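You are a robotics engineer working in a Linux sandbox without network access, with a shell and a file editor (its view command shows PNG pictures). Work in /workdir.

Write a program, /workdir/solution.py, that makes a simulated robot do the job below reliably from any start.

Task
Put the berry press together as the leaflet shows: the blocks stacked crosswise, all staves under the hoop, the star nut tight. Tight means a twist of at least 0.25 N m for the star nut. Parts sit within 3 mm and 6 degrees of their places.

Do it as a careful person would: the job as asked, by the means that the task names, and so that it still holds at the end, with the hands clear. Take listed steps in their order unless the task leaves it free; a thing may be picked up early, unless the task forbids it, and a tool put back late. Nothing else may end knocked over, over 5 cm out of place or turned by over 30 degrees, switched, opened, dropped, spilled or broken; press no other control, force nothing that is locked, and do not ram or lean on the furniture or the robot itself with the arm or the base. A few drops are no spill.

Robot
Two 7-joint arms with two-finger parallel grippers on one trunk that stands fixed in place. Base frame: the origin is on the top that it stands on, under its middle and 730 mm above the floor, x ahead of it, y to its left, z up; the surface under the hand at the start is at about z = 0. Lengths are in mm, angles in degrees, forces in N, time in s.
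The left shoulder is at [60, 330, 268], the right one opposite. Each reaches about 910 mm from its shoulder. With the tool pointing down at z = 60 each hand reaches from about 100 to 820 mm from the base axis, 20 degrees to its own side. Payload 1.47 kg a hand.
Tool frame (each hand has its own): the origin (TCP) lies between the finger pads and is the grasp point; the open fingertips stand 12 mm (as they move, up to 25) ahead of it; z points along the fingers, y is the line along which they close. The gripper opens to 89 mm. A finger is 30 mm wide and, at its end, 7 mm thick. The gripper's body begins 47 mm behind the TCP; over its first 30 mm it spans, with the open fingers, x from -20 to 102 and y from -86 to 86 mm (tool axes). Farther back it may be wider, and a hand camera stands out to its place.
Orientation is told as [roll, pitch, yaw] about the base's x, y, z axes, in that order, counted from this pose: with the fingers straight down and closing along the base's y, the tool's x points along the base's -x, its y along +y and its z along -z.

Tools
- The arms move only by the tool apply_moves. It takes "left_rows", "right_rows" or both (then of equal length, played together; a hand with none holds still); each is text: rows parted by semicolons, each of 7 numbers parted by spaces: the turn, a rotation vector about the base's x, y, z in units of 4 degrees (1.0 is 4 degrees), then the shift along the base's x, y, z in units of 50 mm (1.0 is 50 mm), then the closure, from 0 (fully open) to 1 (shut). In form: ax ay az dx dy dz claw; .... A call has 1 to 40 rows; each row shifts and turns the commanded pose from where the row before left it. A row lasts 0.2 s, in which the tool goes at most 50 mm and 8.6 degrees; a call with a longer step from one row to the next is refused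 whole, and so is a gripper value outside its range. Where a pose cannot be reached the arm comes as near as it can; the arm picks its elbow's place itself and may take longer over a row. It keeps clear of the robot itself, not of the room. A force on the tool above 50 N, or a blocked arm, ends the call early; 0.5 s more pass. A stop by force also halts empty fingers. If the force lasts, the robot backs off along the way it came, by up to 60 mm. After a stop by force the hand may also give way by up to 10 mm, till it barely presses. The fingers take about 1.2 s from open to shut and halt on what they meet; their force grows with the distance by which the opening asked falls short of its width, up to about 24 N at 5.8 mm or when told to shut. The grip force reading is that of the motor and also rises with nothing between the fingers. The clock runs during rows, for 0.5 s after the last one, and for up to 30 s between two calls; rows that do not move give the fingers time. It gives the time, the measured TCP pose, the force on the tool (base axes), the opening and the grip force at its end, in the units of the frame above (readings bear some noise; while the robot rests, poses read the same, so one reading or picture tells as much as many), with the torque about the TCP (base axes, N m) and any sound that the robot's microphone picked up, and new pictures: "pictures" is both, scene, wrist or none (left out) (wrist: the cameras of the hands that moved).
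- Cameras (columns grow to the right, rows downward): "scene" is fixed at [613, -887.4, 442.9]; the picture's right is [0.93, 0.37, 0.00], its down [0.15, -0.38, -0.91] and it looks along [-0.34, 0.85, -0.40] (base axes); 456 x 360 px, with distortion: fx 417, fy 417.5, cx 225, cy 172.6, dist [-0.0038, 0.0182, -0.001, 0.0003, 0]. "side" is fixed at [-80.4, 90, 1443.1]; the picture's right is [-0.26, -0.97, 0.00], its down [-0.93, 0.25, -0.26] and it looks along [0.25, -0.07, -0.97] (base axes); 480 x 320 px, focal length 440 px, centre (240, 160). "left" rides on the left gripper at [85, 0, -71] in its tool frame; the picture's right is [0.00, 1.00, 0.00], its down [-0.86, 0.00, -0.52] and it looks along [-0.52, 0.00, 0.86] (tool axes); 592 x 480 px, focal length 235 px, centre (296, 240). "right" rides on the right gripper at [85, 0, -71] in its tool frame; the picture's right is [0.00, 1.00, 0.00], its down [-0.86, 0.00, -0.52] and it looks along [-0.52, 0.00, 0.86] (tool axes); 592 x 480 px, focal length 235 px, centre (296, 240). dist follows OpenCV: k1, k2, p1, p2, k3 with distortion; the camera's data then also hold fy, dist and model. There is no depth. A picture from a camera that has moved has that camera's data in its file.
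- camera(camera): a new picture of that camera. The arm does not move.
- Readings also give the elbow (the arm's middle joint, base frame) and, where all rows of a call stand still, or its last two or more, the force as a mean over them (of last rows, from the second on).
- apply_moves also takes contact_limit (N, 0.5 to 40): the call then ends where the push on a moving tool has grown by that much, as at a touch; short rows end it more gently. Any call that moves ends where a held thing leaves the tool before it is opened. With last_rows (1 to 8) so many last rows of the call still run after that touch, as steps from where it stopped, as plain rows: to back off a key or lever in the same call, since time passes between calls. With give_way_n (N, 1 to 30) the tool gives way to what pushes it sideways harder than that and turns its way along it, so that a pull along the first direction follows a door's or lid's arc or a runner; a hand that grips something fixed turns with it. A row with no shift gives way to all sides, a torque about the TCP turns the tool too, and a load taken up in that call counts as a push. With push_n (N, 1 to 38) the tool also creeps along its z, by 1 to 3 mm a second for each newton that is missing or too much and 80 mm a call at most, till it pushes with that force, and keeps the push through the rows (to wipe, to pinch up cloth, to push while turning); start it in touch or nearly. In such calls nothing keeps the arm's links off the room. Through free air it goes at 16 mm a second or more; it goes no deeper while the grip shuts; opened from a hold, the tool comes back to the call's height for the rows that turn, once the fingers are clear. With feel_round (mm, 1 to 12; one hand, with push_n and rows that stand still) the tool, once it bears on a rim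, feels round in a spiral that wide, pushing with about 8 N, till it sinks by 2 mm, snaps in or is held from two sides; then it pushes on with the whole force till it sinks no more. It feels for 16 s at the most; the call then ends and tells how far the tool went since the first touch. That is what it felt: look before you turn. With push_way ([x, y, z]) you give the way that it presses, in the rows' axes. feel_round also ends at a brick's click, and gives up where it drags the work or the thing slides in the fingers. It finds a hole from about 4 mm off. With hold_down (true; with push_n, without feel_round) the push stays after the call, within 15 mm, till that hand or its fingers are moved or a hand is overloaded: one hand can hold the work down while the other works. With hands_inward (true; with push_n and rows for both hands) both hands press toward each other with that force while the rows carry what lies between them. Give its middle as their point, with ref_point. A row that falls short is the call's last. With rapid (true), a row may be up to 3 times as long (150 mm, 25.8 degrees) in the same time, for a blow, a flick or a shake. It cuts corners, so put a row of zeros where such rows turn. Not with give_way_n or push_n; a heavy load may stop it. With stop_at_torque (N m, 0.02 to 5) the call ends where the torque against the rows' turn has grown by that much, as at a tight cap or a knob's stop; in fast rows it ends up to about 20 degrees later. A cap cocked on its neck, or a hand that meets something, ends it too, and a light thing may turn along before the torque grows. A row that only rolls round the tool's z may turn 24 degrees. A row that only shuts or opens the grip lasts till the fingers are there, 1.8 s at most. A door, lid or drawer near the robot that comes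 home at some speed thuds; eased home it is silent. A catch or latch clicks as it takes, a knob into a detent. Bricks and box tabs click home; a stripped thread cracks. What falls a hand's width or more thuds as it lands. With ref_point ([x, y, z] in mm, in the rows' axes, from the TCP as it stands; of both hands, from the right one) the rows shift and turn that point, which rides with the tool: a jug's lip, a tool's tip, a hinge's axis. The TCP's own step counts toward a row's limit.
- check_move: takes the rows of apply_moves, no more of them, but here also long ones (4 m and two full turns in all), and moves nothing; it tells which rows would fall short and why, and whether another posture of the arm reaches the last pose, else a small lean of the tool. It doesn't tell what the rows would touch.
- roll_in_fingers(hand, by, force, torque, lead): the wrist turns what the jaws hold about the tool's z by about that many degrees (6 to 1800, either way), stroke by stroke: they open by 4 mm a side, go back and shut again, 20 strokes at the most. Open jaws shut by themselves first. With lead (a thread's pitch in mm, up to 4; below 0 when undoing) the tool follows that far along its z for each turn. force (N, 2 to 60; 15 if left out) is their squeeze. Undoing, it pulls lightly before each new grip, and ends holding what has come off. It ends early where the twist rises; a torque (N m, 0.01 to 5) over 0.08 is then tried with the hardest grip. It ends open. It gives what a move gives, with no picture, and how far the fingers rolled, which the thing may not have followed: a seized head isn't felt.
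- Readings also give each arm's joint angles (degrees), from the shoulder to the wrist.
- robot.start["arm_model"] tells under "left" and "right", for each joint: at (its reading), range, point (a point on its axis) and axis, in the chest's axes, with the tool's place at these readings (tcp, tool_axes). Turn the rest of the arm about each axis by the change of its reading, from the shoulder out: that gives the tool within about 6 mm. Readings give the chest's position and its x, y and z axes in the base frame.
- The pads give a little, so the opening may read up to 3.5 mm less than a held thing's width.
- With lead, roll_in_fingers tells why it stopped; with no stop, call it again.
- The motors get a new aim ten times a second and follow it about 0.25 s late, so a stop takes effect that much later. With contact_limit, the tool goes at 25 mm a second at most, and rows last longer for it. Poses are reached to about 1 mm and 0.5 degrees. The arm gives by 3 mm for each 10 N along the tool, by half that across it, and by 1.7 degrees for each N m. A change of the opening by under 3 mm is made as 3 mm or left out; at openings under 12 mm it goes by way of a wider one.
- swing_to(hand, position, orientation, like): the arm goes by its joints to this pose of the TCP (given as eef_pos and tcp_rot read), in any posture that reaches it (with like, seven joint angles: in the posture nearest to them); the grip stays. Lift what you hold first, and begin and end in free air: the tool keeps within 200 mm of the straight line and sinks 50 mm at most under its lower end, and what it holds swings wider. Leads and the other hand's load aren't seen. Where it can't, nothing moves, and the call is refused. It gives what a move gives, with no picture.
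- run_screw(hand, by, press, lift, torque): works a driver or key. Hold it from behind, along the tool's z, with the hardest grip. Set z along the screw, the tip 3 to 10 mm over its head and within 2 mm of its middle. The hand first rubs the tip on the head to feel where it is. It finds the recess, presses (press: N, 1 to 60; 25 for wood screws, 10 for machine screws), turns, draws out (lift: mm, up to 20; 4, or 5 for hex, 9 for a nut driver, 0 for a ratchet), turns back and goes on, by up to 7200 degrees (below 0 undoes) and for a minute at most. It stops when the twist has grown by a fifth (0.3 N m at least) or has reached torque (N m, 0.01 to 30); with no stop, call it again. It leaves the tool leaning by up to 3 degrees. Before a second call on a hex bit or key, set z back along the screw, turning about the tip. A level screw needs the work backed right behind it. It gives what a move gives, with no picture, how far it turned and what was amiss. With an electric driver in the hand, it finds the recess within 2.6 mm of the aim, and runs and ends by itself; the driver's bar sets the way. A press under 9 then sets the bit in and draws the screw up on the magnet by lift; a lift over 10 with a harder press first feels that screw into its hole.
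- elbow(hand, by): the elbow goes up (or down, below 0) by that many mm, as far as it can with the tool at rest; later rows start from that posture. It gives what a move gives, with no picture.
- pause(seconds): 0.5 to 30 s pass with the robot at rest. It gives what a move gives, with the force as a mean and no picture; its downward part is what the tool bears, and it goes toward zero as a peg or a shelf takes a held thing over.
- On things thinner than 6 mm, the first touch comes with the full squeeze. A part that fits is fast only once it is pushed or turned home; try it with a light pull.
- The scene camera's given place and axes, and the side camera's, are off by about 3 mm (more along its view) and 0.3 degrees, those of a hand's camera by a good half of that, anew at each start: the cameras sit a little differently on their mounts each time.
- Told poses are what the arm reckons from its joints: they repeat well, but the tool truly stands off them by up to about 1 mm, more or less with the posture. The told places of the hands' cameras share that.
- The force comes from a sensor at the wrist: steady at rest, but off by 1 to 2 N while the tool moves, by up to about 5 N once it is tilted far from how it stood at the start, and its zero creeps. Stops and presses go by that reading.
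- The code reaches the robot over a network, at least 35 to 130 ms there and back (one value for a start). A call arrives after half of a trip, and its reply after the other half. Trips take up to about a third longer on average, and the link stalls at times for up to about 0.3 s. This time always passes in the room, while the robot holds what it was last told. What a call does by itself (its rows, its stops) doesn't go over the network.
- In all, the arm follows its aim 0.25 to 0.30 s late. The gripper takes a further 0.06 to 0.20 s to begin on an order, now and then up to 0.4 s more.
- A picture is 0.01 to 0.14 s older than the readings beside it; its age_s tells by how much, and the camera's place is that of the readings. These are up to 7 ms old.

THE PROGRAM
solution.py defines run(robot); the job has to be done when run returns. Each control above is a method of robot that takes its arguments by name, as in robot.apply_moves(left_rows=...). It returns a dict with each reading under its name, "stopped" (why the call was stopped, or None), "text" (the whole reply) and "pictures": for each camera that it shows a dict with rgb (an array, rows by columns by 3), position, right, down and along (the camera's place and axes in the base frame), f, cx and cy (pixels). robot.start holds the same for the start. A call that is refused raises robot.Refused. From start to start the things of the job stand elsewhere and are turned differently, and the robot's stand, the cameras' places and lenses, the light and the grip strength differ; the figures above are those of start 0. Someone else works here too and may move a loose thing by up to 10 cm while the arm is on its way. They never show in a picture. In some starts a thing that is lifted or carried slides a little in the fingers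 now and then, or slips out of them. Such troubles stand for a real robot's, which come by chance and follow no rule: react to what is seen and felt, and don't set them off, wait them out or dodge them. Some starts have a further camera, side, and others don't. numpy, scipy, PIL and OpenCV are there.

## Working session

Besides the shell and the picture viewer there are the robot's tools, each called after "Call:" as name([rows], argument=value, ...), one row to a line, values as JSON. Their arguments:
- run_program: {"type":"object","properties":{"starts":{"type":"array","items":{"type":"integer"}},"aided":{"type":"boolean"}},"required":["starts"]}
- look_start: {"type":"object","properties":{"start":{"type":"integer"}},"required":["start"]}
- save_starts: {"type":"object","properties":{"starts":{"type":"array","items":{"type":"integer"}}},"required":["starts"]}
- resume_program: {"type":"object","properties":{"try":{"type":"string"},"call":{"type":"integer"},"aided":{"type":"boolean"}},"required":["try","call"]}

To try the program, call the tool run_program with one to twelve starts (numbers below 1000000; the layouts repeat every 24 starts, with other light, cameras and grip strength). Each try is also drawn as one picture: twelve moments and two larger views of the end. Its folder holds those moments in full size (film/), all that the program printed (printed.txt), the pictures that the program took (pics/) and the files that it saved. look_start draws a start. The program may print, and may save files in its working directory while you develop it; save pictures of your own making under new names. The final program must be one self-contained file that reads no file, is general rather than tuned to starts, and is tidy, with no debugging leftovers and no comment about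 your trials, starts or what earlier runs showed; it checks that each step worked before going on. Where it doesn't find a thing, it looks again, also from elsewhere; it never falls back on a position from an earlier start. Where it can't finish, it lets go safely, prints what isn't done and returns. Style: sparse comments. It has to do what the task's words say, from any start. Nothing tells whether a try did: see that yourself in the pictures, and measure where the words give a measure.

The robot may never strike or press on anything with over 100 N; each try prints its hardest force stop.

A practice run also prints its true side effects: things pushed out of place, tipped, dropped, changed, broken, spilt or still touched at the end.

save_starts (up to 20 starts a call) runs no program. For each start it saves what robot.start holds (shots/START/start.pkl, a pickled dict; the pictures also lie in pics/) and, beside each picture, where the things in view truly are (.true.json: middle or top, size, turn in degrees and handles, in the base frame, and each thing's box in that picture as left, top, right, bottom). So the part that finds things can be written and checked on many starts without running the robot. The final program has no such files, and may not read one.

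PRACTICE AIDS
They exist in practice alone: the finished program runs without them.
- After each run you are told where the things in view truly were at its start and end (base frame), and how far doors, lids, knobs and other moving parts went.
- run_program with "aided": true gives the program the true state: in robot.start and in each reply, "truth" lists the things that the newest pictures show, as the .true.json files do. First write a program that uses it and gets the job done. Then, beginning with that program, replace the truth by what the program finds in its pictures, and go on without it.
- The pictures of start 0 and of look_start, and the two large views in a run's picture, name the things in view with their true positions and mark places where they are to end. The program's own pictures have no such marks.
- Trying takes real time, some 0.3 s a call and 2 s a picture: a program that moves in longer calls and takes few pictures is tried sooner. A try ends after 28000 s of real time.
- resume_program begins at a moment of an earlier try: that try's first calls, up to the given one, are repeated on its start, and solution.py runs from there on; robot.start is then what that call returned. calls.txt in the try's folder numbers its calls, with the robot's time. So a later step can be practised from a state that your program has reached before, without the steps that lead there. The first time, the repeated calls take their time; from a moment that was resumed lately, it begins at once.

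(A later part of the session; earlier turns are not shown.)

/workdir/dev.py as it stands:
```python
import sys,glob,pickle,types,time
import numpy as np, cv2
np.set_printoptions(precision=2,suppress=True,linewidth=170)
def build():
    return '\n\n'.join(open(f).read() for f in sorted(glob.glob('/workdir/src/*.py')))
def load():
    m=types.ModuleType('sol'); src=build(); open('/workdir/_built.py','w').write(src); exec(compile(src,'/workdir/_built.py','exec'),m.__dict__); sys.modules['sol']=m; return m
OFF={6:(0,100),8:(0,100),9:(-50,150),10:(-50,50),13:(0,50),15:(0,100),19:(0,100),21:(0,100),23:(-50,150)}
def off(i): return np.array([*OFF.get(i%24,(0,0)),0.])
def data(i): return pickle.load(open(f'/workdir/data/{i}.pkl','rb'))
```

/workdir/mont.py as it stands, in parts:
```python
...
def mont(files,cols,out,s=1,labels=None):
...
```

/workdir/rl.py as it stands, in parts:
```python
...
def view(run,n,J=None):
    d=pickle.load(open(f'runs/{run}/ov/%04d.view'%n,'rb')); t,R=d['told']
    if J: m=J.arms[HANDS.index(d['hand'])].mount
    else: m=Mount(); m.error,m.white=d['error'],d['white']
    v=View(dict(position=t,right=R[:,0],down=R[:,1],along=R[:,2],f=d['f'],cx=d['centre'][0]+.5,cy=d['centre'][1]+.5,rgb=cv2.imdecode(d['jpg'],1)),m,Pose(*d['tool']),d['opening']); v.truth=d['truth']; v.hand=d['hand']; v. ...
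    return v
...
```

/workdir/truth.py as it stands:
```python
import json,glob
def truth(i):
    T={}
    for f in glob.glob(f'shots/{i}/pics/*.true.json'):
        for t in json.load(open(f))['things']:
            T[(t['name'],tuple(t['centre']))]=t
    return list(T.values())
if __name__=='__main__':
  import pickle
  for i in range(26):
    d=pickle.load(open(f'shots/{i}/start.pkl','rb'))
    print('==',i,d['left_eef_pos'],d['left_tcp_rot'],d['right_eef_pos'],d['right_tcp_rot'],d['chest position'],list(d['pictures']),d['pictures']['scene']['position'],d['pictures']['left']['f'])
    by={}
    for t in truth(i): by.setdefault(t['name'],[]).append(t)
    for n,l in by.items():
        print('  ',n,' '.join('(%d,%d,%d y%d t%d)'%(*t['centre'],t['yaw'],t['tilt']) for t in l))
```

View /workdir/runs/031_start9/film.png

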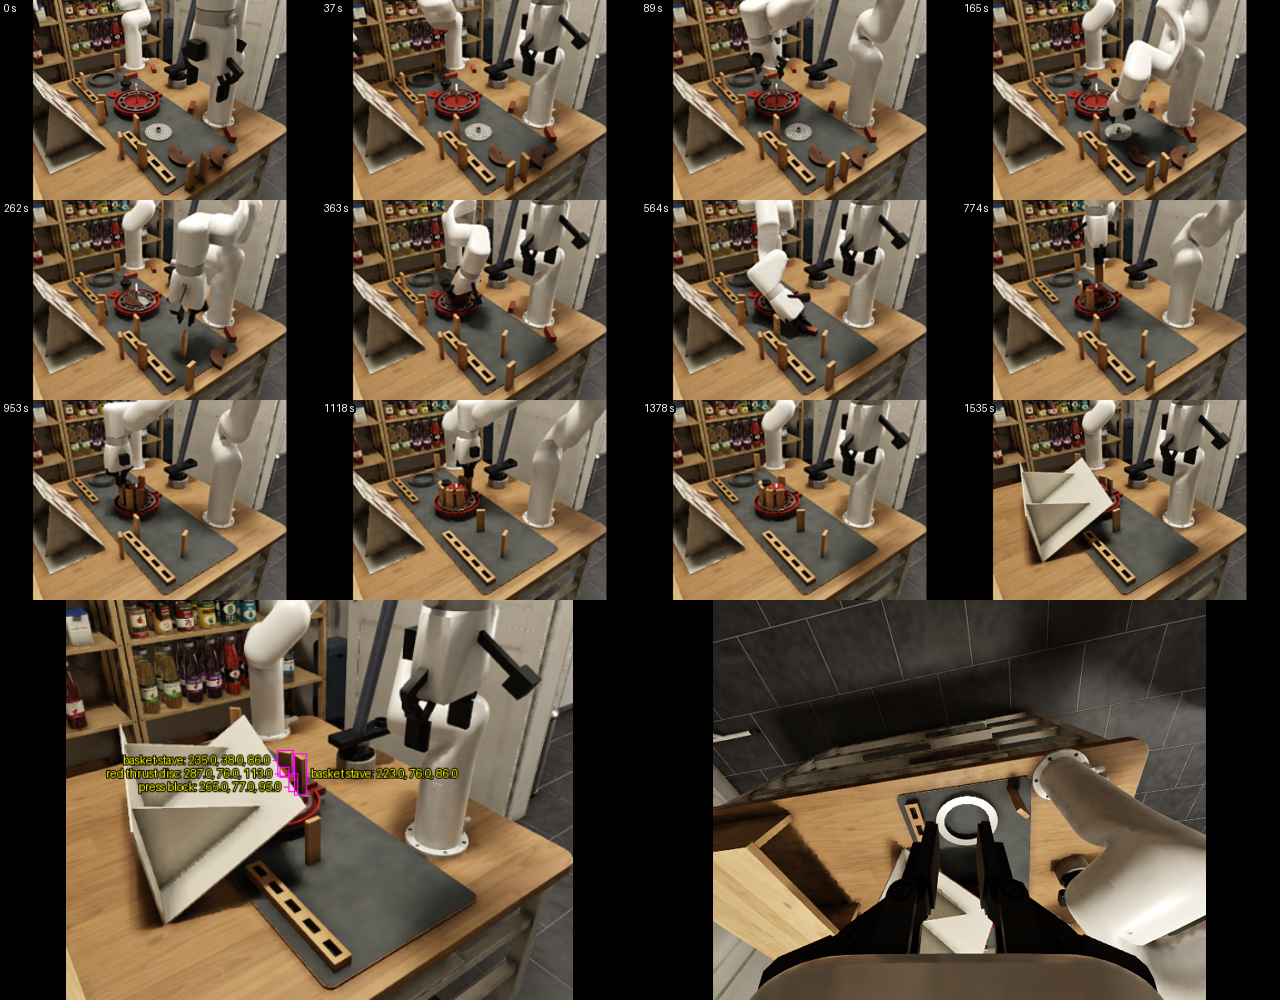

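```bash
cd /workdir; ./brief 031_start9 | cut -c1-200 | tail -n +37 | head -70; ./lg 031_start9 99 104 all | cut -c1-200
```

```text
 662  1024 1266   REPLAN put 0
 674  1041 1296 TROUBLE could not make out or take hold of: stave
 674  1041 1296 FIND [array([305.34, 261.24,  57.97])]
 697  1058 1309   GONE ['stave (305.3 261.2 58.0) y150.0 t0.0 sc0.54L']
 697  1058 1311 SURVEY  ['(-1.7 0.4 4.1 -0.2 -1.6 4.3)', '(1.2 -1.5 -0.9 0.6 1.6 2.4)'] missing []
 729  1118 1374 TROUBLE the left hand did not get through
 730  1119 1377   REPLAN put 10
 734  1126 1386 TROUBLE the left hand did not get through
 735  1127 1388   REPLAN put 10
 739  1134 1397 TROUBLE the left hand did not get through
 740  1134 1400   REPLAN put 10
 744  1141 1409 TROUBLE the left hand did not get through
 745  1142 1412   REPLAN put 0
 755  1158 1437    SOUND ['thud']
 756  1158 1438 TROUBLE could not make out or take hold of: stave
 756  1158 1438 FIND [array([275.13, 491.56,  57.98])]
 767  1169 1446   GONE ['stave (275.1 491.6 58.0) y-150.0 t0.0 sc0.01L']
 782  1182 1457 AUDIT 5
 951  1352 1635 SURVEY  ['(-1.7 0.4 4.1 -0.2 -1.6 4.3)', '(1.2 -1.5 -0.9 0.6 1.6 2.4)'] missing [('stave', 1)]
1001  1470 1757    REFUSED swing_to it found no way there; nothing moved
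1012  1489 1782 TROUBLE could not make out or take hold of: stave
1012  1489 1782 FIND [array([314.73, 251.52,  57.97])]
1036  1513 1808 SURVEY the left arm was stopped on its way ['(-1.7 0.4 4.1 -0.2 -1.6 4.3)', '(1.2 -1.5 -0.9 0.6 1.6 2.4)'] missing [('stave', 1)]
1036  1513 1808 TROUBLE in recover the left arm was stopped on its way
1036  1513 1808 FIND [array([314.73, 251.52,  57.97])]
1038  1514 1814 SURVEY the left hand did not get through ['(-1.7 0.4 4.1 -0.2 -1.6 4.3)', '(1.2 -1.5 -0.9 0.6 1.6 2.4)'] missing [('stave', 1)]
1038  1514 1814 TROUBLE in recover the left hand did not get through
1038  1514 1814 FIND [array([314.73, 251.52,  57.97])]
1040  1517 1826 SURVEY the left hand did not get through ['(-1.7 0.4 4.1 -0.2 -1.6 4.3)', '(1.2 -1.5 -0.9 0.6 1.6 2.4)'] missing [('stave', 1)]
1040  1517 1826 TROUBLE in recover the left hand did not get through
1040  1517 1826 FIND [array([314.73, 251.52,  57.97])]
1042  1518 1829 SURVEY the left hand did not get through ['(-1.7 0.4 4.1 -0.2 -1.6 4.3)', '(1.2 -1.5 -0.9 0.6 1.6 2.4)'] missing [('stave', 1)]
1042  1518 1829 TROUBLE in recover the left hand did not get through
1042  1518 1829 FIND [array([314.73, 251.52,  57.97])]
1044  1518 1832 SURVEY the left hand did not get through ['(-1.7 0.4 4.1 -0.2 -1.6 4.3)', '(1.2 -1.5 -0.9 0.6 1.6 2.4)'] missing [('stave', 1)]
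1044  1518 1832 TROUBLE in recover the left hand did not get through
1044  1518 1832 FIND [array([314.73, 251.52,  57.97])]
1046  1519 1835 SURVEY the left hand did not get through ['(-1.7 0.4 4.1 -0.2 -1.6 4.3)', '(1.2 -1.5 -0.9 0.6 1.6 2.4)'] missing [('stave', 1)]
1046  1519 1835 TROUBLE in recover the left hand did not get through
1046  1519 1835 FIND [array([314.73, 251.52,  57.97])]
1048  1520 1835 SURVEY the left hand did not get through ['(-1.7 0.4 4.1 -0.2 -1.6 4.3)', '(1.2 -1.5 -0.9 0.6 1.6 2.4)'] missing [('stave', 1)]
1048  1520 1835 TROUBLE in recover the left hand did not get through
1048  1520 1835 FIND [array([314.73, 251.52,  57.97])]
1050  1521 1836 SURVEY the left hand did not get through ['(-1.7 0.4 4.1 -0.2 -1.6 4.3)', '(1.2 -1.5 -0.9 0.6 1.6 2.4)'] missing [('stave', 1)]
1050  1521 1836 TROUBLE in recover the left hand did not get through
1050  1521 1836 FIND [array([314.73, 251.52,  57.97])]
1052  1522 1837 SURVEY the left hand did not get through ['(-1.7 0.4 4.1 -0.2 -1.6 4.3)', '(1.2 -1.5 -0.9 0.6 1.6 2.4)'] missing [('stave', 1)]
1052  1522 1837 TROUBLE in recover the left hand did not get through
1052  1522 1837 FIND [array([314.73, 251.52,  57.97])]
1054  1522 1837 SURVEY the left hand did not get through ['(-1.7 0.4 4.1 -0.2 -1.6 4.3)', '(1.2 -1.5 -0.9 0.6 1.6 2.4)'] missing [('stave', 1)]
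1054  1522 1837 TROUBLE in recover the left hand did not get through
1054  1522 1837 FIND [array([314.73, 251.52,  57.97])]
1056  1523 1838 SURVEY the left hand did not get through ['(-1.7 0.4 4.1 -0.2 -1.6 4.3)', '(1.2 -1.5 -0.9 0.6 1.6 2.4)'] missing [('stave', 1)]
1056  1523 1838 TROUBLE in recover the left hand did not get through
1056  1523 1838 FIND [array([314.73, 251.52,  57.97])]
1058  1524 1838 SURVEY the left hand did not get through ['(-1.7 0.4 4.1 -0.2 -1.6 4.3)', '(1.2 -1.5 -0.9 0.6 1.6 2.4)'] missing [('stave', 1)]
1058  1524 1838 TROUBLE in recover the left hand did not get through
1058  1524 1838 FIND [array([314.73, 251.52,  57.97])]
1060  1525 1839 SURVEY the left hand did not get through ['(-1.7 0.4 4.1 -0.2 -1.6 4.3)', '(1.2 -1.5 -0.9 0.6 1.6 2.4)'] missing [('stave', 1)]
1060  1525 1839 TROUBLE in recover the left hand did not get through
1060  1525 1839 FIND [array([314.73, 251.52,  57.97])]
1062  1526 1840 SURVEY the left hand did not get through ['(-1.7 0.4 4.1 -0.2 -1.6 4.3)', '(1.2 -1.5 -0.9 0.6 1.6 2.4)'] missing [('stave', 1)]
1062  1526 1840 TROUBLE in recover the left hand did not get through
1062  1526 1840 FIND [array([314.73, 251.52,  57.97])]
1064  1527 1840 SURVEY the left hand did not get through ['(-1.7 0.4 4.1 -0.2 -1.6 4.3)', '(1.2 -1.5 -0.9 0.6 1.6 2.4)'] missing [('stave', 1)]
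1064  1527 1840 TROUBLE in recover the left hand did not get through
1064  1527 1840 FIND [array([314.73, 251.52,  57.97])]
1066  1527 1841 SURVEY the left hand did not get through ['(-1.7 0.4 4.1 -0.2 -1.6 4.3)', '(1.2 -1.5 -0.9 0.6 1.6 2.4)'] missing [('stave', 1)]
1066  1527 1841 TROUBLE in recover the left hand did not get through
1066  1527 1841 FIND [array([314.73, 251.52,  57.97])]
 100   105   74       . apply l (281.2 97.9 196.0) (-0.1 13.1 109.8) F (0.3 0.1 0.5) op 88.8 j7 -31 
 102   110   77       . apply l (277.0 97.7 274.6) (0.2 3.1 -60.1) F (-0.2 -0.1 0.3) op 88.8 j7 -175 
 103   110  146 SURVEY  ['(-1.7 0.4 4.1 -0.2 -1.6 4.3)', '(1.2 -1.5 -0.9 0.6 1.6 2.4)'] missing []
 103   110  146      base (277.7 75.2 75.5) y-0.0 t0.1 sc0.59 
 103   110  146      mat (294.8 111.4 8.0) y0.0 t0.0 sc0.59 
 103   110  146      rack (419.3 343.4 17.4) y90.1 t0.0 sc0.91L 
 103   110  146      rack (419.3 -193.4 17.4) y89.9 t0.0 sc0.88L 
 103   110  146      leaflet (588.9 13.6 135.1) y-88.4 t60.0 sc0.83 
 103   110  146      hoop (294.2 -250.3 17.1) y-0.0 t0.0 sc0.87L 
 103   110  146      strainer (309.4 260.2 17.4) y-0.5 t0.0 sc0.88L ERR(-0.6 0.2 -0.6) true y-90.0 t0
 103   110  146      thrust disc (319.5 -80.1 12.4) y0.1 t0.0 sc0.86L ERR(-0.5 -0.1 -0.6) true y160.0 t0
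 103   110  146      half plate (225.7 480.5 16.0) y-152.8 t0.0 sc0.81L ERR(-0.3 -0.5 -0.0) true y-153.0 t0
 103   110  146      half plate (340.3 410.0 15.7) y-90.1 t0.0 sc0.82L ERR(-0.7 -0.0 -0.3) true y-90.0 t0
 103   110  146      star nut (247.1 -94.6 31.5) y30.3 t0.0 sc0.42L 
 103   110  146      block (108.2 430.6 17.4) y57.1 t9.0 sc0.77 ERR(-0.8 -0.4 -0.6) true y-122.0 t9
 103   110  146      block (98.5 213.2 16.9) y38.0 t7.2 sc0.72 ERR(-0.5 0.2 -0.1) true y38.0 t7
 103   110  146      block (1.9 -216.6 13.0) y64.7 t0.0 sc0.75L ERR(0.9 -0.6 0.0) true y-116.0 t0
 103   110  146      block (162.7 -196.5 20.6) y-1.1 t179.1 sc0.72 ERR(-0.3 -0.5 -0.4) true y-1.0 t0
 103   110  146      stave (419.3 -193.4 57.9) y90.6 t0.0 sc0.72L ERR(-0.7 -0.4 -0.1) true y-90.0 t0
 103   110  146      stave (456.9 85.2 57.3) y-22.9 t0.2 sc0.71 ERR(-0.1 0.2 -0.7) true y-22.0 t0
 103   110  146      stave (427.6 41.4 57.3) y136.3 t0.2 sc0.71 ERR(-0.4 0.4 -0.7) true y135.0 t0
 103   110  146      stave (503.5 -177.6 33.5) y91.4 t54.3 sc0.65 
 103   110  146      stave (451.1 373.1 57.9) y119.3 t0.0 sc0.70L ERR(-0.9 0.1 -0.1) true y120.0 t0
 103   110  146      stave (175.1 -316.2 57.9) y129.8 t0.0 sc0.65L 
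 103   110  146      stave (381.1 512.5 58.0) y8.1 t0.0 sc0.47L ERR(-0.9 0.5 8.0) true y10.0 t0
 103   110  146      stave (392.9 244.5 57.9) y-94.2 t0.0 sc0.68L ERR(-0.1 0.5 -0.1) true y-95.0 t0
 103   110  146      stave (479.8 287.8 49.9) y-105.0 t0.0 sc0.67L ERR(-0.2 0.8 -0.1) true y-106.0 t0
 103   110  146      stave (327.0 512.9 58.0) y-98.5 t0.0 sc0.52L ERR(-1.0 -0.1 8.0) true y80.0 t0
 103   110  147 PLAN strainer 0.3s strainer (309.4 260.2 17.4) y-0.5 t0.0 sc0.88L right final to (289.8 75.3 40.1) gap 14.7 5.5 cost 3.5 0.0 4.1 w 21 op 43 33 tilt 29 30
 104   145  163       . swing l (269.8 470.0 350.0) (0.0 -0.1 -80.1) F (0.1 -0.3 0.1) op 88.8 j7 66 
```

```bash
cd /workdir; ./lg 031_start9 662 760 all | cut -c1-230 | grep -v "press moved" | grep -v "op 8[0-9]\.[0-9] j7" | head -80; ./lg 031_start9 1001 1040 all | cut -c1-230 | tail -22
```

```text
 662  1024 1266       . apply l (351.8 75.1 162.1) (0.4 -0.2 90.0) F (0.5 0.2 0.8) op 12.0 j7 -50 
 662  1024 1266   REPLAN put 0
 663  1026 1269       . apply l (351.9 76.1 276.4) (0.4 -0.2 90.0) F (0.8 0.3 0.1) op 12.0 j7 -50 
 664  1027 1270       . swing l (306.0 261.4 276.0) (0.2 0.2 150.0) F (0.5 0.3 0.6) op 12.0 j7 -15 
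 666  1027 1271    load stave (304.8 261.9 217.9) y150.1 t0.2 sc0.46L in hand (-0.2 -0.2 -0.1) (-0.0 0.0 -0.1) ERR(2.8 -1.1 0.9) true y-30.0 t2
 667  1034 1277       . apply l (306.4 260.9 128.3) (0.2 0.2 149.8) F (0.5 0.3 0.6) op 12.0 j7 -15 
 668  1034 1278    load stave (305.1 261.7 70.4) y150.1 t0.2 sc0.45L in hand (-0.2 -0.2 -0.2) (-0.0 0.0 -0.2) ERR(3.1 -1.3 1.4) true y-30.0 t2
 669  1034 1279       . apply l (306.4 260.9 128.5) (0.2 0.2 149.8) F (0.4 0.2 0.5) op 12.0 j7 -15 
 670  1037 1283       . apply l (306.8 260.2 118.2) (0.2 0.2 149.8) F (0.6 0.1 0.9) op 12.0 j7 -15 stopped in row 10 (left hand): TOUCH
 671  1038 1287       . apply l (306.6 260.4 118.2) (0.2 0.2 149.8) F (0.3 -0.2 1.0) op 12.0 j7 -15 stopped in row 3 (left hand): TOUCH
 671  1038 1287   LOWER  calls 2 height 2.4 side (0.0 0.0)
 672  1039 1290       . apply l (306.6 260.4 118.1) (0.2 0.2 149.8) F (0.5 -0.3 0.9) op 24.8 j7 -15 
 673  1041 1295       . apply l (306.2 260.3 168.6) (0.2 0.2 149.8) F (0.7 0.1 1.0) op 24.8 j7 -15 
 674  1041 1296    refine stave (309.2 258.8 73.0) y149.7 t3.4 sc0.54 moved (3.9 -2.5 15.0) 3.4 ERR(8.2 -3.2 15.0) true y-30.0 t0 True
 674  1041 1296   CHECK stave (305.3 261.2 58.0) y150.0 t0.0 sc0.54L aside  ERR(4.3 -0.8 -0.0) true y-30.0 t0 could not make out or take hold of: stave
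 674  1041 1296 TROUBLE could not make out or take hold of: stave
 674  1041 1296 FIND [array([305.34, 261.24,  57.97])]
 675  1042 1296       . apply l (305.7 260.6 193.0) (0.2 0.3 149.8) F (0.4 0.0 0.4) op 24.8 j7 -15 
 677  1046 1299       . apply l (268.7 410.4 222.9) (-0.2 35.1 -0.4) F (0.8 0.2 1.1) op 24.8 j7 -165 
 697  1058 1309   GONE ['stave (305.3 261.2 58.0) y150.0 t0.0 sc0.54L']
 697  1058 1311 SURVEY  ['(-1.7 0.4 4.1 -0.2 -1.6 4.3)', '(1.2 -1.5 -0.9 0.6 1.6 2.4)'] missing []
 697  1058 1311      stave (300.4 262.6 58.0) y-30.5 t180.0 sc0.68L ERR(-0.6 0.6 -0.0) true y-30.0 t0
 697  1058 1312 PLAN staves 0.1s stave (392.9 244.5 57.9) y-94.2 t0.0 sc0.68L left final to (354.1 76.8 91.2) gap 30.0 6.4 cost 0.6 0.0 0.7 w 12 op 34 24 tilt 0 0
 698  1062 1314       . apply l (565.9 270.7 230.4) (-0.2 25.2 -0.2) F (0.9 0.3 0.9) op 34.0 j7 -153 
 699  1065 1316       . swing l (392.7 244.7 270.9) (0.0 0.0 85.8) F (0.5 0.4 0.9) op 34.0 j7 -80 
 702  1070 1319       . apply l (393.3 244.7 160.6) (0.0 0.0 85.8) F (0.9 0.3 0.9) op 34.0 j7 -80 
 703  1070 1319    refine stave (393.2 244.7 57.8) y86.1 t0.0 sc0.62L moved (0.3 0.2 -0.0) 0.3 ERR(0.2 0.7 -0.2) true y-95.0 t0 
 704  1074 1321       . apply l (393.6 244.8 110.6) (0.1 -0.1 86.3) F (0.9 0.1 1.0) op 34.0 j7 -79 
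 705  1075 1324       . apply l (393.6 244.8 110.6) (0.1 -0.1 86.3) F (1.2 0.2 1.0) op 12.0 j7 -79 
 706  1078 1328       . apply l (392.7 245.1 271.0) (0.1 -0.1 86.3) F (0.9 0.4 0.2) op 12.0 j7 -79 
 707  1079 1330       . swing l (354.0 76.4 271.0) (0.0 -0.1 89.9) F (1.0 0.4 0.8) op 12.0 j7 -50 
 709  1079 1330    load stave (354.1 76.5 218.1) y89.9 t0.1 sc0.52L in hand (-0.2 -0.1 0.1) (-0.0 0.0 -0.1) ERR(0.1 1.5 -0.9) true y-90.0 t0
 710  1084 1335       . apply l (354.6 76.8 159.8) (-0.1 -0.1 89.9) F (0.8 0.3 0.8) op 12.0 j7 -50 
 711  1084 1336    load stave (354.7 76.7 106.7) y89.7 t0.2 sc0.39L in hand (0.2 0.2 0.3) (-0.0 -0.0 0.1) ERR(-0.3 0.7 -0.3) true y-90.0 t0
 712  1085 1337       . apply l (354.6 76.8 160.1) (-0.1 -0.1 89.9) F (0.8 0.1 0.7) op 12.0 j7 -50 
 713  1090 1344       . apply l (354.7 76.2 138.6) (-0.1 -0.1 89.9) F (0.5 0.3 1.3) op 12.0 j7 -50 stopped in row 18 (left hand): TOUCH
 713  1090 1344   LOWER  calls 1 height -0.4 side (0.0 0.0)
 714  1091 1347       . apply l (354.7 76.2 138.5) (-0.1 -0.1 90.4) F (0.5 0.0 1.0) op 24.0 j7 -49 
 715  1093 1351       . apply l (354.4 76.4 189.0) (-0.1 0.0 90.4) F (0.6 0.0 0.8) op 24.0 j7 -49 
 716  1093 1351    refine stave (354.7 76.4 85.9) y89.3 t0.1 sc0.49L moved (-0.1 0.3 -0.0) 0.7 ERR(0.7 1.4 -0.1) true y-90.0 t0 True
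 716  1093 1351   CHECK stave (354.7 76.4 85.9) y89.3 t0.1 sc0.49L seated (0.9 0.7) ERR(0.7 1.4 -0.1) true y-90.0 t0 
 716  1093 1352 PLAN staves 0.1s stave (479.8 287.8 49.9) y-105.0 t0.0 sc0.67L left final to (225.9 76.8 91.2) gap 30.0 6.5 cost 0.5 0.0 0.8 w 12 op 34 24 tilt 0 0
 717  1094 1352       . apply l (354.3 76.4 188.5) (0.3 -0.4 90.4) F (0.8 0.2 0.7) op 34.0 j7 -49 
 718  1097 1354       . swing l (480.2 287.9 270.9) (0.1 0.0 -104.9) F (0.9 0.2 0.8) op 34.0 j7 81 
 721  1103 1357       . apply l (479.8 288.1 153.5) (0.0 0.1 -105.0) F (0.7 0.1 0.8) op 34.0 j7 81 
 722  1103 1358    refine stave (479.1 288.8 49.9) y-106.1 t0.0 sc0.49L moved (-0.7 1.0 -0.0) 1.1 ERR(-0.9 1.8 -0.1) true y-106.0 t0 
 723  1106 1360       . apply l (479.3 288.6 102.8) (0.0 0.1 -106.1) F (0.6 0.0 1.1) op 34.0 j7 80 
 724  1107 1361       . apply l (479.3 288.6 102.6) (0.0 0.1 -106.1) F (0.7 0.4 1.1) op 12.0 j7 80 
 725  1110 1364       . apply l (478.6 288.7 270.8) (0.0 0.0 -106.1) F (0.8 0.5 0.6) op 12.0 j7 80 
 726  1113 1367       . swing l (225.2 76.6 271.1) (0.2 -0.1 89.9) F (0.9 0.0 0.7) op 12.0 j7 -34 
 728  1113 1367    load stave (225.3 76.8 218.4) y90.2 t0.3 sc0.44L in hand (-0.1 -0.3 -0.0) (-0.0 0.0 -0.2) ERR(0.3 1.8 11.4) true y90.0 t5
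 729  1118 1374       . apply l (226.4 76.3 165.0) (-0.1 0.0 89.6) F (0.7 0.2 1.6) op 12.0 j7 -34 stopped in row 4 (left hand): TOUCH
 729  1118 1374 TROUBLE the left hand did not get through
 730  1119 1377       . apply l (226.4 76.3 165.0) (-0.1 0.0 89.6) F (0.9 0.5 1.4) op 12.0 j7 -34 
 730  1119 1377   REPLAN put 10
 731  1121 1379       . apply l (225.7 76.8 270.2) (-0.1 0.0 89.6) F (0.8 0.1 0.7) op 12.0 j7 -34 
 733  1121 1379    load stave (226.4 76.9 217.5) y90.1 t0.1 sc0.41L in hand (-0.0 -0.3 0.0) (-0.0 0.0 -0.3) ERR(0.4 1.9 11.5) true y89.0 t5
 734  1126 1386       . apply l (225.9 76.3 164.9) (-0.2 0.0 89.6) F (1.0 0.4 1.3) op 12.0 j7 -35 stopped in row 4 (left hand): TOUCH
 734  1126 1386 TROUBLE the left hand did not get through
 735  1127 1388       . apply l (225.9 76.3 164.9) (-0.2 0.0 89.6) F (1.1 0.3 1.3) op 12.0 j7 -35 
 735  1127 1388   REPLAN put 10
 736  1128 1390       . apply l (226.3 76.3 270.7) (-0.1 0.0 89.6) F (0.7 0.4 0.8) op 12.0 j7 -35 
 738  1128 1391    load stave (226.9 76.5 218.0) y90.0 t0.1 sc0.45L in hand (-0.1 0.1 -0.0) (-0.0 0.0 0.1) ERR(0.9 1.5 11.0) true y89.0 t5
 739  1134 1397       . apply l (226.0 76.0 165.0) (-0.3 0.0 89.6) F (1.2 0.4 1.5) op 12.0 j7 -35 stopped in row 4 (left hand): TOUCH
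 739  1134 1397 TROUBLE the left hand did not get through
 740  1134 1400       . apply l (225.9 76.1 165.0) (-0.3 0.0 89.6) F (1.6 0.4 0.9) op 12.0 j7 -35 
 740  1134 1400   REPLAN put 10
 741  1136 1402       . apply l (226.0 76.5 270.3) (-0.1 0.0 89.6) F (0.8 0.3 0.7) op 12.0 j7 -35 
 743  1136 1403    load stave (226.5 76.7 217.6) y89.9 t0.1 sc0.47L in hand (-0.1 0.1 -0.0) (-0.0 0.0 0.1) ERR(0.5 1.7 11.6) true y89.0 t5
 744  1141 1409       . apply l (226.5 76.0 164.8) (-0.1 0.0 89.6) F (0.4 0.4 1.9) op 12.0 j7 -36 stopped in row 4 (left hand): TOUCH
 744  1141 1409 TROUBLE the left hand did not get through
 745  1142 1412       . apply l (226.6 75.9 164.8) (-0.1 0.0 89.6) F (0.3 0.2 1.3) op 12.0 j7 -36 
 745  1142 1412   REPLAN put 0
 746  1143 1414       . apply l (225.7 76.2 270.7) (-0.1 0.0 89.6) F (1.1 0.5 0.7) op 12.0 j7 -36 
 747  1146 1416       . swing l (274.9 491.1 270.7) (-0.2 -0.1 -150.5) F (0.7 0.3 0.7) op 12.0 j7 -8 
 749  1146 1417    load stave (274.3 491.4 218.0) y-150.2 t0.2 sc0.46L in hand (-0.0 0.0 -0.0) (-0.0 0.0 0.0) ERR(-1.7 0.4 11.0) true y-151.0 t5
 750  1152 1423       . apply l (275.1 491.2 123.0) (0.0 -0.1 -150.5) F (0.6 0.2 0.8) op 12.0 j7 -7 
 751  1152 1424    load stave (274.8 491.4 70.3) y-150.2 t0.2 sc0.35L in hand (0.2 0.1 0.0) (0.0 0.0 0.1) ERR(-1.2 0.4 11.3) true y-151.0 t5
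 752  1154 1426       . apply l (275.3 491.4 123.0) (0.0 -0.1 -150.5) F (0.5 0.3 1.5) op 12.0 j7 -7 stopped in row 3 (left hand): TOUCH
 753  1155 1430       . apply l (275.4 491.4 123.0) (0.0 -0.1 -150.5) F (0.5 0.3 1.4) op 12.0 j7 -7 stopped in row 3 (left hand): TOUCH
1012  1489 1782 FIND [array([314.73, 251.52,  57.97])]
1013  1491 1783       . apply l (314.9 275.9 228.7) (-0.1 -59.7 -89.7) F (1.5 -0.2 2.9) op 42.8 j7 42 
1015  1495 1786       . apply l (268.8 410.2 223.5) (0.2 34.8 0.0) F (0.7 0.3 2.0) op 42.8 j7 154 
1016  1496 1787       . apply l (268.7 410.1 223.5) (0.2 34.8 0.0) F (0.7 0.3 1.7) op 88.8 j7 154 
1019  1498 1788       . apply l (268.5 269.6 222.6) (0.5 34.9 0.1) F (0.6 0.3 1.9) op 88.8 j7 166 
1022  1499 1790       . apply l (268.1 129.9 222.9) (0.4 34.8 0.0) F (0.9 0.2 2.2) op 88.8 j7 167 
1025  1501 1792       . apply l (468.2 130.6 243.3) (0.1 12.0 0.0) F (0.2 0.3 1.7) op 88.8 j7 165 
1028  1503 1794       . apply l (467.7 270.3 242.5) (-0.1 11.9 0.0) F (0.5 0.3 1.9) op 88.8 j7 148 
1031  1504 1795       . apply l (467.2 410.4 243.1) (-0.2 12.0 0.0) F (0.3 0.4 1.7) op 88.8 j7 134 
1034  1506 1797       . apply l (566.0 270.1 229.3) (0.4 25.0 0.2) F (0.9 0.6 1.7) op 88.8 j7 157 
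1036  1513 1808       . swing l (586.8 136.4 259.6) (-1.8 19.5 13.3) F (17.3 -8.5 35.8) op 90.0 j7 -152 
1036  1513 1808 SURVEY the left arm was stopped on its way ['(-1.7 0.4 4.1 -0.2 -1.6 4.3)', '(1.2 -1.5 -0.9 0.6 1.6 2.4)'] missing [('stave', 1)]
1036  1513 1808 TROUBLE in recover the left arm was stopped on its way
1036  1513 1808 FIND [array([314.73, 251.52,  57.97])]
1038  1514 1814       . apply l (553.8 158.2 264.1) (-3.7 16.0 14.6) F (1.4 1.0 2.7) op 88.8 j7 -152 stopped in row 3 (left hand): the force on the tool passed its limit at 69 N (the readings are from
1038  1514 1814 SURVEY the left hand did not get through ['(-1.7 0.4 4.1 -0.2 -1.6 4.3)', '(1.2 -1.5 -0.9 0.6 1.6 2.4)'] missing [('stave', 1)]
1038  1514 1814 TROUBLE in recover the left hand did not get through
1038  1514 1814 FIND [array([314.73, 251.52,  57.97])]
1040  1517 1826       . apply l (263.4 406.5 231.1) (-3.3 31.7 -2.1) F (0.5 0.3 2.0) op 88.8 j7 -176 
1040  1517 1826 SURVEY the left hand did not get through ['(-1.7 0.4 4.1 -0.2 -1.6 4.3)', '(1.2 -1.5 -0.9 0.6 1.6 2.4)'] missing [('stave', 1)]
1040  1517 1826 TROUBLE in recover the left hand did not get through
1040  1517 1826 FIND [array([314.73, 251.52,  57.97])]
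```

```bash
cd /workdir; sed -n '1030,1040p' runs/031_start9/calls.txt | cut -c1-400; cat rl.py; cat t_load.py; ls runs | wc -l; ls runs/031_start9/film; du -sh runs; df -h /workdir | tail -1
```

```text
1030 1516.8 s apply_moves
1031 1516.8 s check_move
1032 1517.6 s apply_moves
1033 1517.6 s check_move
1034 1518.4 s apply_moves
1035 1518.5 s check_move
1036 1519.2 s apply_moves
1037 1519.3 s check_move
1038 1520.0 s apply_moves
1039 1520.1 s check_move
1040 1520.9 s apply_moves
from vt import *
import glob,os
def f1(v): return '('+' '.join('%.1f'%x for x in np.ravel(v))+')'
class FR:
    def __init__(s,st): s.start=st
def state(run,n):
    f=[f for f in sorted(glob.glob(f'runs/{run}/ov/*.state')) if int(os.path.basename(f)[:4])<=n][-1]
    d=pickle.load(open(f,'rb')); J=Job(FR(d['start'])); J.scene.things[:]=[]
    for n,t,R,sc,lv,mv,seat in d['things']:
        k=Thing(SH[n],Pose(t,R),sc); k.level,k.moves=lv,mv; k.seat=STAGES[seat[0][0]].seats[seat[0][1]] if seat else None; J.scene.things.append(k)
    for a,e in zip(J.arms,d['arms']):
        a.mount.error,a.mount.white,a.claw,a.aim,a.width=e['error'],e['white'],e['claw'],Pose(*e['aim']),e['width']
    return J
def view(run,n,J=None):
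    d=pickle.load(open(f'runs/{run}/ov/%04d.view'%n,'rb')); t,R=d['told']
    if J: m=J.arms[HANDS.index(d['hand'])].mount
    else: m=Mount(); m.error,m.white=d['error'],d['white']
    v=View(dict(position=t,right=R[:,0],down=R[:,1],along=R[:,2],f=d['f'],cx=d['centre'][0]+.5,cy=d['centre'][1]+.5,rgb=cv2.imdecode(d['jpg'],1)),m,Pose(*d['tool']),d['opening']); v.truth=d['truth']; v.hand=d['hand']; v.n=n
    return v
def numbers(run): return [int(os.path.basename(f)[:4]) for f in sorted(glob.glob(f'runs/{run}/ov/*.view'))]
def near(J,p,shape=None): return min([t for t in J.scene.things if shape in (None,t.shape)],key=lambda t:norm(t.middle-p))
def scene_at(run,n):
    """job with the scene as it was at view n, and the view"""
    d=pickle.load(open(f'runs/{run}/ov/%04d.view'%n,'rb')); J=state(run,max(n,int(os.path.basename(sorted(glob.glob(f'runs/{run}/ov/*.state'))[0])[:4])))
    J.scene.things[:]=[]
    for nm,t,R,lv,seat in d['things']:
        k=Thing(SH[nm],Pose(t,R)); k.level=lv; k.seat=seat or None; J.scene.things.append(k)
    v=view(run,n,J); arm=J.arms[HANDS.index(d['hand'])]; arm.pose=arm.aim=v.tool; arm.opening=d['opening']; arm.load=None
    if d['hold']:
        nm,t,R,TR=d['hold']; arm.hold=Pose(t,R); arm.load=near(J,(v.tool@arm.hold)(SH[nm].middle),SH[nm]); arm.load.pose=v.tool@arm.hold
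        arm.taken=Way(Pose(R=TR),Grasp(Pose(),0),0)
    return J,arm,v
NAME={'round strainer':STRAINER,'half pressing plate':PLATE,'press block':BLOCK,'red thrust disc':DISC,'basket stave':STAVE}
def err(t,truth):
    L=[k for k in truth if NAME.get(k['name']) is t.shape]
    if not L: return None
    k=min(L,key=lambda k:norm(np.array(k['centre'])-t.middle)); e=t.middle-k['centre']
    return e if norm(e)<30 else None
import sys
from rl import *
for run in sys.argv[1:]:
  for n in numbers(run):
    if not os.path.exists(f'runs/{run}/ov/%04d_load.jpg'%n): continue
    J,arm,v=scene_at(run,n); t=arm.load; h=arm.hold; e0=err(t,v.truth); T=time.time()
    J.watch.follow_load(arm,v); e=err(t,v.truth); d=arm.hold(t.shape.middle)-h(t.shape.middle)
    if norm(d)>float(os.environ.get("M",1.5)) or e is not None and norm(e)>2.2: print(run,n,t.shape.name,'sc %.2f'%t.score,'moved',f1(d),f1(rotvec(arm.hold.R@h.R.T)),'err',e0 is not None and f1(e0),'->',e is not None and f1(e),'%.2fs'%(time.time()-T))
60
00_0s.png
01_37s.png
02_89s.png
03_165s.png
04_262s.png
05_363s.png
06_564s.png
07_774s.png
08_953s.png
09_1118s.png
10_1378s.png
11_1535s.png
2.8G	runs
/dev/vda        252G  5.0G   77G   7% /
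```

```bash
cd /workdir; cat t_plan.py; cat par.sh; cat ed.py; grep -h " mat (" runs/*/log.txt | cut -c15-70 | sort | uniq -c | head -70; ls
```

```text
from vt import *
import sys,types
class FakeRobot:
    def __init__(s,i): s.start=pickle.load(open(f'shots/{i}/start.pkl','rb'))
def setup(i):
    L,E=pickle.load(open(f'/workdir/data/found{i}.pkl','rb')); K=[Thing(SH[n],Pose(t,R),s) for n,t,R,s in L]
    J=Job(FakeRobot(i)); sc=J.scene; sc.things=K
    p=sc.press; p.pose=flat(*p.pose.t[:2],8,heading(p.pose.R[:,0])); sc.mat.pose.t[2]=0
    for k in sc.parts:
        R=lying(k.pose.R)
        if norm(rotvec(R@k.pose.R.T))<3.5:
            k.pose=k.pose.turned(R@k.pose.R.T,k.middle); d=sc.ground(k.middle)-k.skin[:,2].min()
            if abs(d)<4: k.pose=k.pose.shifted(EZ*d)
    return J
def go(i,verbose,stop=None):
    J=setup(i); sc=J.scene
    t00=time.time(); txt=''
    while J.undone():
        st=J.undone()[0]; t0=time.time()
        try: m=J.plan(st)
        except Trouble as e:
            things=e.things; G=sc.goals(st)
            if stop: return J
            txt+=' FAIL(%s %s)'%(st.shape.name,[t.middle.round() for t in things]); things[0].seat=G[0].seat; things[0].pose=G[0].shifted(-EZ*st.drop); continue
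        th=m.thing; final=isinstance(m.put.pose,Goal)
        if verbose: print('%.1fs'%(time.time()-t0),desc(th),m.arm.name,'final' if final else 'aside %s'%m.put.pose.t.round(),'gap %.1f %.1f'%(m.pick.gap,m.put.gap),'cost %.1f %.1f %.1f'%(m.pick.cost,m.pick.grasp.cost,m.put.cost),'w',m.pick.grasp.width,'op',m.pick.opening,m.put.opening,'tilt %d %d'%(angle(m.pick.hand.R[:,2],-EZ),angle(m.put.hand.R[:,2],-EZ)))
        txt+=' %s%s%d%s'%(th.shape.name[:1] if th.shape is not NUT else 'N',m.arm.name[0].upper(),m.cost,'' if final else '*')+('!' if m.pick.gap<3 else '')
        th.moves+=1
        if final: th.pose=m.put.pose.shifted(-EZ*st.drop); th.seat=m.put.pose.seat
        else: th.pose=m.put.pose; th.seat=None
    print(i,'%.0fs'%(time.time()-t00),txt,flush=True)
if __name__=='__main__':
    for i in sys.argv[1:]: go(int(i),len(sys.argv)==2)
export OMP_NUM_THREADS=1 OPENBLAS_NUM_THREADS=1
p=$1; shift; a=(); b=(); k=0
for x in "$@"; do if (( k%2 )); then b+=($x); else a+=($x); fi; k=$((k+1)); done
python $p ${a[@]} > v/o1.txt 2>&1 & python $p ${b[@]} > v/o2.txt 2>&1; wait; cat v/o1.txt v/o2.txt
def sub(f,a,b,c=1):
    f='/workdir/'+f; s=open(f).read(); assert s.count(a)>=1,(f,a); open(f,'w').write(s.replace(a,b,c))
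def between(f,a,b,new):
    f='/workdir/'+f; s=open(f).read(); i=s.index(a); j=s.index(b,i) if b else len(s); open(f,'w').write(s[:i]+new+s[j:])
A,B,C,D,E,F,G,H,I,J=['src/'+n+'.py' for n in 'a_base b_arm c_shapes d_vision e_search f_plan g_scene h_pilot i_watch j_job'.split()]
      1 2      mat (345.0 -74.8 8.0) y0.1 t0.1 sc0.64 
      1 4      mat (344.8 -75.0 8.0) y0.0 t0.0 sc0.69 
      1 4      mat (345.8 -75.3 8.0) y-0.0 t0.1 sc0.67 
      1 5      mat (345.3 -74.6 8.0) y-0.1 t0.1 sc0.60 
      1 6      mat (294.8 111.4 8.0) y0.0 t0.0 sc0.59 
      1 7      mat (345.0 -74.4 8.0) y0.0 t0.0 sc0.59 
      1 7      mat (345.8 -75.4 8.0) y-0.0 t0.0 sc0.66 
      1 7      mat (345.8 -75.4 8.0) y-0.0 t0.1 sc0.67 
      1 8      mat (344.9 -74.1 8.0) y0.0 t0.1 sc0.63 
      1 8      mat (344.9 25.8 7.9) y0.2 t0.0 sc0.71 
      1 8      mat (345.0 -74.9 7.9) y-0.0 t0.0 sc0.63 
      1 8      mat (345.1 -74.8 8.0) y0.1 t0.1 sc0.62 
      1 9      mat (344.9 24.6 8.0) y0.0 t0.0 sc0.62 
      1 9      mat (345.1 -74.9 7.9) y-0.0 t0.0 sc0.61 
__pycache__
_built.py
brief
bundle.npy
crop.py
data
dev.py
ed.py
harness.py
kin0.py
lg
lib0.py
m1.py
m2.py
m3.py
m4.py
m5.py
meas.py
mont.py
offs.pkl
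par.sh
pics
rl.py
runs
shots
solution.py
src
start0
t1.py
t2.py
t_find.py
t_load.py
t_plan.py
t_probe.py
t_single.py
truth.py
v
vt.py
xp.py
```

```bash
cd /workdir; ls runs/031_start9/pics | tail -12; ls runs/031_start9/ov | tail -8; cat mont.py; cat vt.py; cat t_find.py; ls data | head -80
```

```text
981_left.json
981_left.png
984_left.json
984_left.png
988_right.json
988_right.png
991_right.json
991_right.png
994_right.json
994_right.png
997_right.json
997_right.png
1012_refine.jpg
1017.view
1020.view
1023.view
1026.view
1029.view
1032.view
1035.view
import cv2,numpy as np,sys
def mont(files,cols,out,s=1,labels=None):
    ims=[cv2.imread(f) if isinstance(f,str) else f for f in files]
    ims=[cv2.resize(i,None,fx=s,fy=s,interpolation=cv2.INTER_CUBIC if s>1 else cv2.INTER_AREA) if i is not None else np.zeros((10,10,3),np.uint8) for i in ims]
    h=max(i.shape[0] for i in ims);w=max(i.shape[1] for i in ims)
    rows=(len(ims)+cols-1)//cols
    M=np.zeros((rows*h,cols*w,3),np.uint8)
    for k,i in enumerate(ims):
        i=i.copy()
        if labels: cv2.putText(i,str(labels[k]),(5,20),0,0.6,(0,255,0),2)
        M[k//cols*h:k//cols*h+i.shape[0],k%cols*w:k%cols*w+i.shape[1]]=i
    cv2.imwrite(out,M)
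import dev,pickle,time,cv2,numpy as np
from mont import mont
S=dev.load(); globals().update({k:v for k,v in S.__dict__.items() if not k.startswith('__')})
from truth import truth
def mkview(p,M):
    tool=Pose(p['pos'],Rotation.from_euler('xyz',p['rot'],degrees=True).as_matrix()@DOWN)
    v=View(p,M[p['hand']],tool,p['opening']); v.tag=p.get('tag'); return v
def views_of(i):
    M={h:Mount() for h in HANDS}
    return [mkview(p,M) for p in dev.data(i)],M
COL={'stave':(0,255,0),'block':(255,255,0),'base':(0,255,255)}
def draw(view,things,s=2,mask=True):
    im=view.rgb[...,::-1].copy()
    if mask: im[~view.free]=(im[~view.free]*.6+(60,0,0)).astype(np.uint8)
    im=cv2.resize(im,None,fx=s,fy=s,interpolation=cv2.INTER_CUBIC)
    for t in things:
        m=Match(t,[view],things)
        for u,v in view.project(t.pose(t.shape.points[m.index])):
            cv2.circle(im,(int(((u+.5)*s-.5)*16),int(((v+.5)*s-.5)*16)),14,COL.get(t.shape.name,(255,0,255)),-1,cv2.LINE_AA,4)
    return im
def desc(t):
    R=t.pose.R; return '%-11s %s yaw %6.1f tilt %5.1f sc %.2f'%(t.shape.name,t.pose.t.round(1),heading(R[:,0]),angle(R[:,2],EZ),t.score)
SH={s.name:s for s in (STAND,PRESS,UNDERLAY,RACK,BOARD,HOOP,STRAINER,DISC,PLATE,NUT,BLOCK,STAVE)}
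def found(i):
    V,M=views_of(i); L,E=pickle.load(open(f'/workdir/data/found{i}.pkl','rb'))
    for h in M: M[h].error=E[h]
    return V,[Thing(SH[n],Pose(t,R),s) for n,t,R,s in L]
from vt import *
import sys
NAME={'round strainer':STRAINER,'half pressing plate':PLATE,'press block':BLOCK,'red thrust disc':DISC,'basket stave':STAVE}
def compare(i,K):
    out=[]
    for t in truth(i):
        sh=NAME[t['name']]; c=np.array(t['centre']); L=[k for k in K if k.shape is sh]
        if not L: out.append('MISSING '+sh.name); continue
        k=min(L,key=lambda k:norm(k.middle-c)); e=k.middle-c; tl=angle(k.pose.R[:,2],EZ); dt=min(tl,180-tl)-min(t['tilt'],180-t['tilt'])
        if norm(e)>15: out.append('MISSING %s %s t%d'%(sh.name,c,t['tilt']))
        elif norm(e)>3.5 or abs(dt)>4: out.append('%s %s y%d t%d err %s dtilt %.1f sc %.2f'%(sh.name,c,t['yaw'],t['tilt'],e.round(1),dt,k.score))
    return out
def go(i):
    V,M=views_of(i); t0=time.time()
    SV=V[:18]
    s=Search(SV,(vec(-90,-600),vec(800,600)))
    K=s.find(PRESS,1,[]); calibrate(K,V,[],[LEVEL]); K.append(Thing(STAND,Pose()))
    s=Search(SV,(vec(-90,-600),vec(800,600)))
    K+=s.find(UNDERLAY,1,K); c=K[-1].pose.t[:2]; balance(SV,K[-1])
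    s=Search(SV,(c-(400,480),c+(345,480)))
    txt=''
    for sh in (RACK,BOARD,HOOP,STRAINER,DISC,PLATE,NUT,BLOCK,STAVE):
        f=s.find(sh,sh.count,K); K+=f
        rest=[]
        txt+=' %s %d %.2f/%.2f'%(sh.name[:5],len(f),min([t.score for t in f]+[9]),max(rest+[0]))
    L=[k for k in K if k.shape is not STAND]; calibrate(L,V,K,[LEVEL if k.shape in (PRESS,UNDERLAY) else ANY for k in L])
    for k in L:
        rate(k,SV,K)
        if k.shape is BLOCK: polish(k,SV,K)
    print(i,'%.0fs'%(time.time()-t0),txt)
    for l in compare(i,K): print('     ',l)
    T=[np.array(t['centre']) for t in truth(i)]
    print('      extra',' '.join('%s%s t%d %.2f c%.1f'%(k.shape.name[:4],(k.middle-dev.off(i)).round(),angle(k.pose.R[:,2],EZ),k.score,Match(k,SV,K).coverage) for k in K if k.shape in (STAVE,NUT) and norm(np.array(T)-k.middle).min()>15))
    pickle.dump(([(k.shape.name,k.pose.t,k.pose.R,k.score) for k in K],{h:M[h].error for h in M}),open(f'data/found{i}.pkl','wb'))
    sys.stdout.flush()
    return V,K
if __name__=='__main__':
    for i in map(int,sys.argv[1:]): go(i)
0.pkl
1.pkl
10.pkl
11.pkl
12.pkl
13.pkl
14.pkl
15.pkl
16.pkl
17.pkl
18.pkl
19.pkl
2.pkl
20.pkl
21.pkl
22.pkl
23.pkl
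3.pkl
4.pkl
5.pkl
6.pkl
7.pkl
8.pkl
9.pkl
found0.pkl
found1.pkl
found10.pkl
found11.pkl
found12.pkl
found13.pkl
found14.pkl
found15.pkl
found16.pkl
found17.pkl
found18.pkl
found19.pkl
found2.pkl
found20.pkl
found21.pkl
found22.pkl
found23.pkl
found3.pkl
found4.pkl
found5.pkl
found6.pkl
found7.pkl
found8.pkl
found9.pkl
```

```bash
cd /workdir; python - <<'E'
from rl import *
r='031_start9'
mont([f'runs/{r}/ov/0728_load.jpg',f'runs/{r}/ov/0709_load.jpg'],2,'v/a.png',0.7)
ims=[view(r,n).rgb[...,::-1] for n in (1032,1035)]+[cv2.imread(f'runs/{r}/film/10_1378s.png'),cv2.imread(f'runs/{r}/film/11_1535s.png')]
mont(ims,2,'v/b.png')
for i in range(24):
    L,E=pickle.load(open(f'/workdir/data/found{i}.pkl','rb'))
    p=[t for n,t,R,s in L if n=='base'][0]
    print(i,[(n,(t-p)[:2].round(),round(float(s),2)) for n,t,R,s in L if n in('mat','leaflet')])
E
```

```text
0 [('mat', array([5., 1.]), 0.79), ('leaflet', array([331., -30.]), 0.72)]
1 [('mat', array([ 5., -0.]), 0.83), ('leaflet', array([321., -49.]), 0.88)]
2 [('mat', array([5., 0.]), 0.72), ('leaflet', array([334., -50.]), 0.84)]
3 [('mat', array([5., 0.]), 0.86), ('leaflet', array([327.,  45.]), 0.85)]
4 [('mat', array([ 5., -0.]), 0.73), ('leaflet', array([300.,  36.]), 0.86)]
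5 [('mat', array([5., 0.]), 0.81), ('leaflet', array([319., -53.]), 0.84)]
6 [('mat', array([ 5., -0.]), 0.74), ('leaflet', array([335.,  23.]), 0.85)]
7 [('mat', array([5., 0.]), 0.73), ('leaflet', array([329., -36.]), 0.83)]
8 [('mat', array([5., 0.]), 0.77), ('leaflet', array([331., -52.]), 0.9)]
9 [('mat', array([ 5., -0.]), 0.79), ('leaflet', array([300., -61.]), 0.85)]
10 [('mat', array([ 5., -0.]), 0.84), ('leaflet', array([335.,  45.]), 0.87)]
11 [('mat', array([5., 0.]), 0.78), ('leaflet', array([326., -20.]), 0.84)]
12 [('mat', array([5., 0.]), 0.75), ('leaflet', array([331.,  -1.]), 0.84)]
13 [('mat', array([ 5., -0.]), 0.79), ('leaflet', array([313., -92.]), 0.88)]
14 [('mat', array([5., 0.]), 0.75), ('leaflet', array([328.,  -2.]), 0.83)]
15 [('mat', array([ 5., -0.]), 0.75), ('leaflet', array([302., -42.]), 0.84)]
16 [('mat', array([ 5., -0.]), 0.82), ('leaflet', array([325.,  39.]), 0.87)]
17 [('mat', array([5., 0.]), 0.73), ('leaflet', array([324.,  64.]), 0.84)]
18 [('mat', array([ 5., -1.]), 0.85), ('leaflet', array([316., -43.]), 0.85)]
19 [('mat', array([ 5., -0.]), 0.77), ('leaflet', array([320.,  34.]), 0.84)]
20 [('mat', array([ 5., -0.]), 0.8), ('leaflet', array([315.,  28.]), 0.87)]
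21 [('mat', array([5., 0.]), 0.75), ('leaflet', array([326., -22.]), 0.87)]
22 [('mat', array([ 5., -0.]), 0.86), ('leaflet', array([317.,   6.]), 0.84)]
23 [('mat', array([ 5., -0.]), 0.82), ('leaflet', array([327.,  23.]), 0.87)]
```

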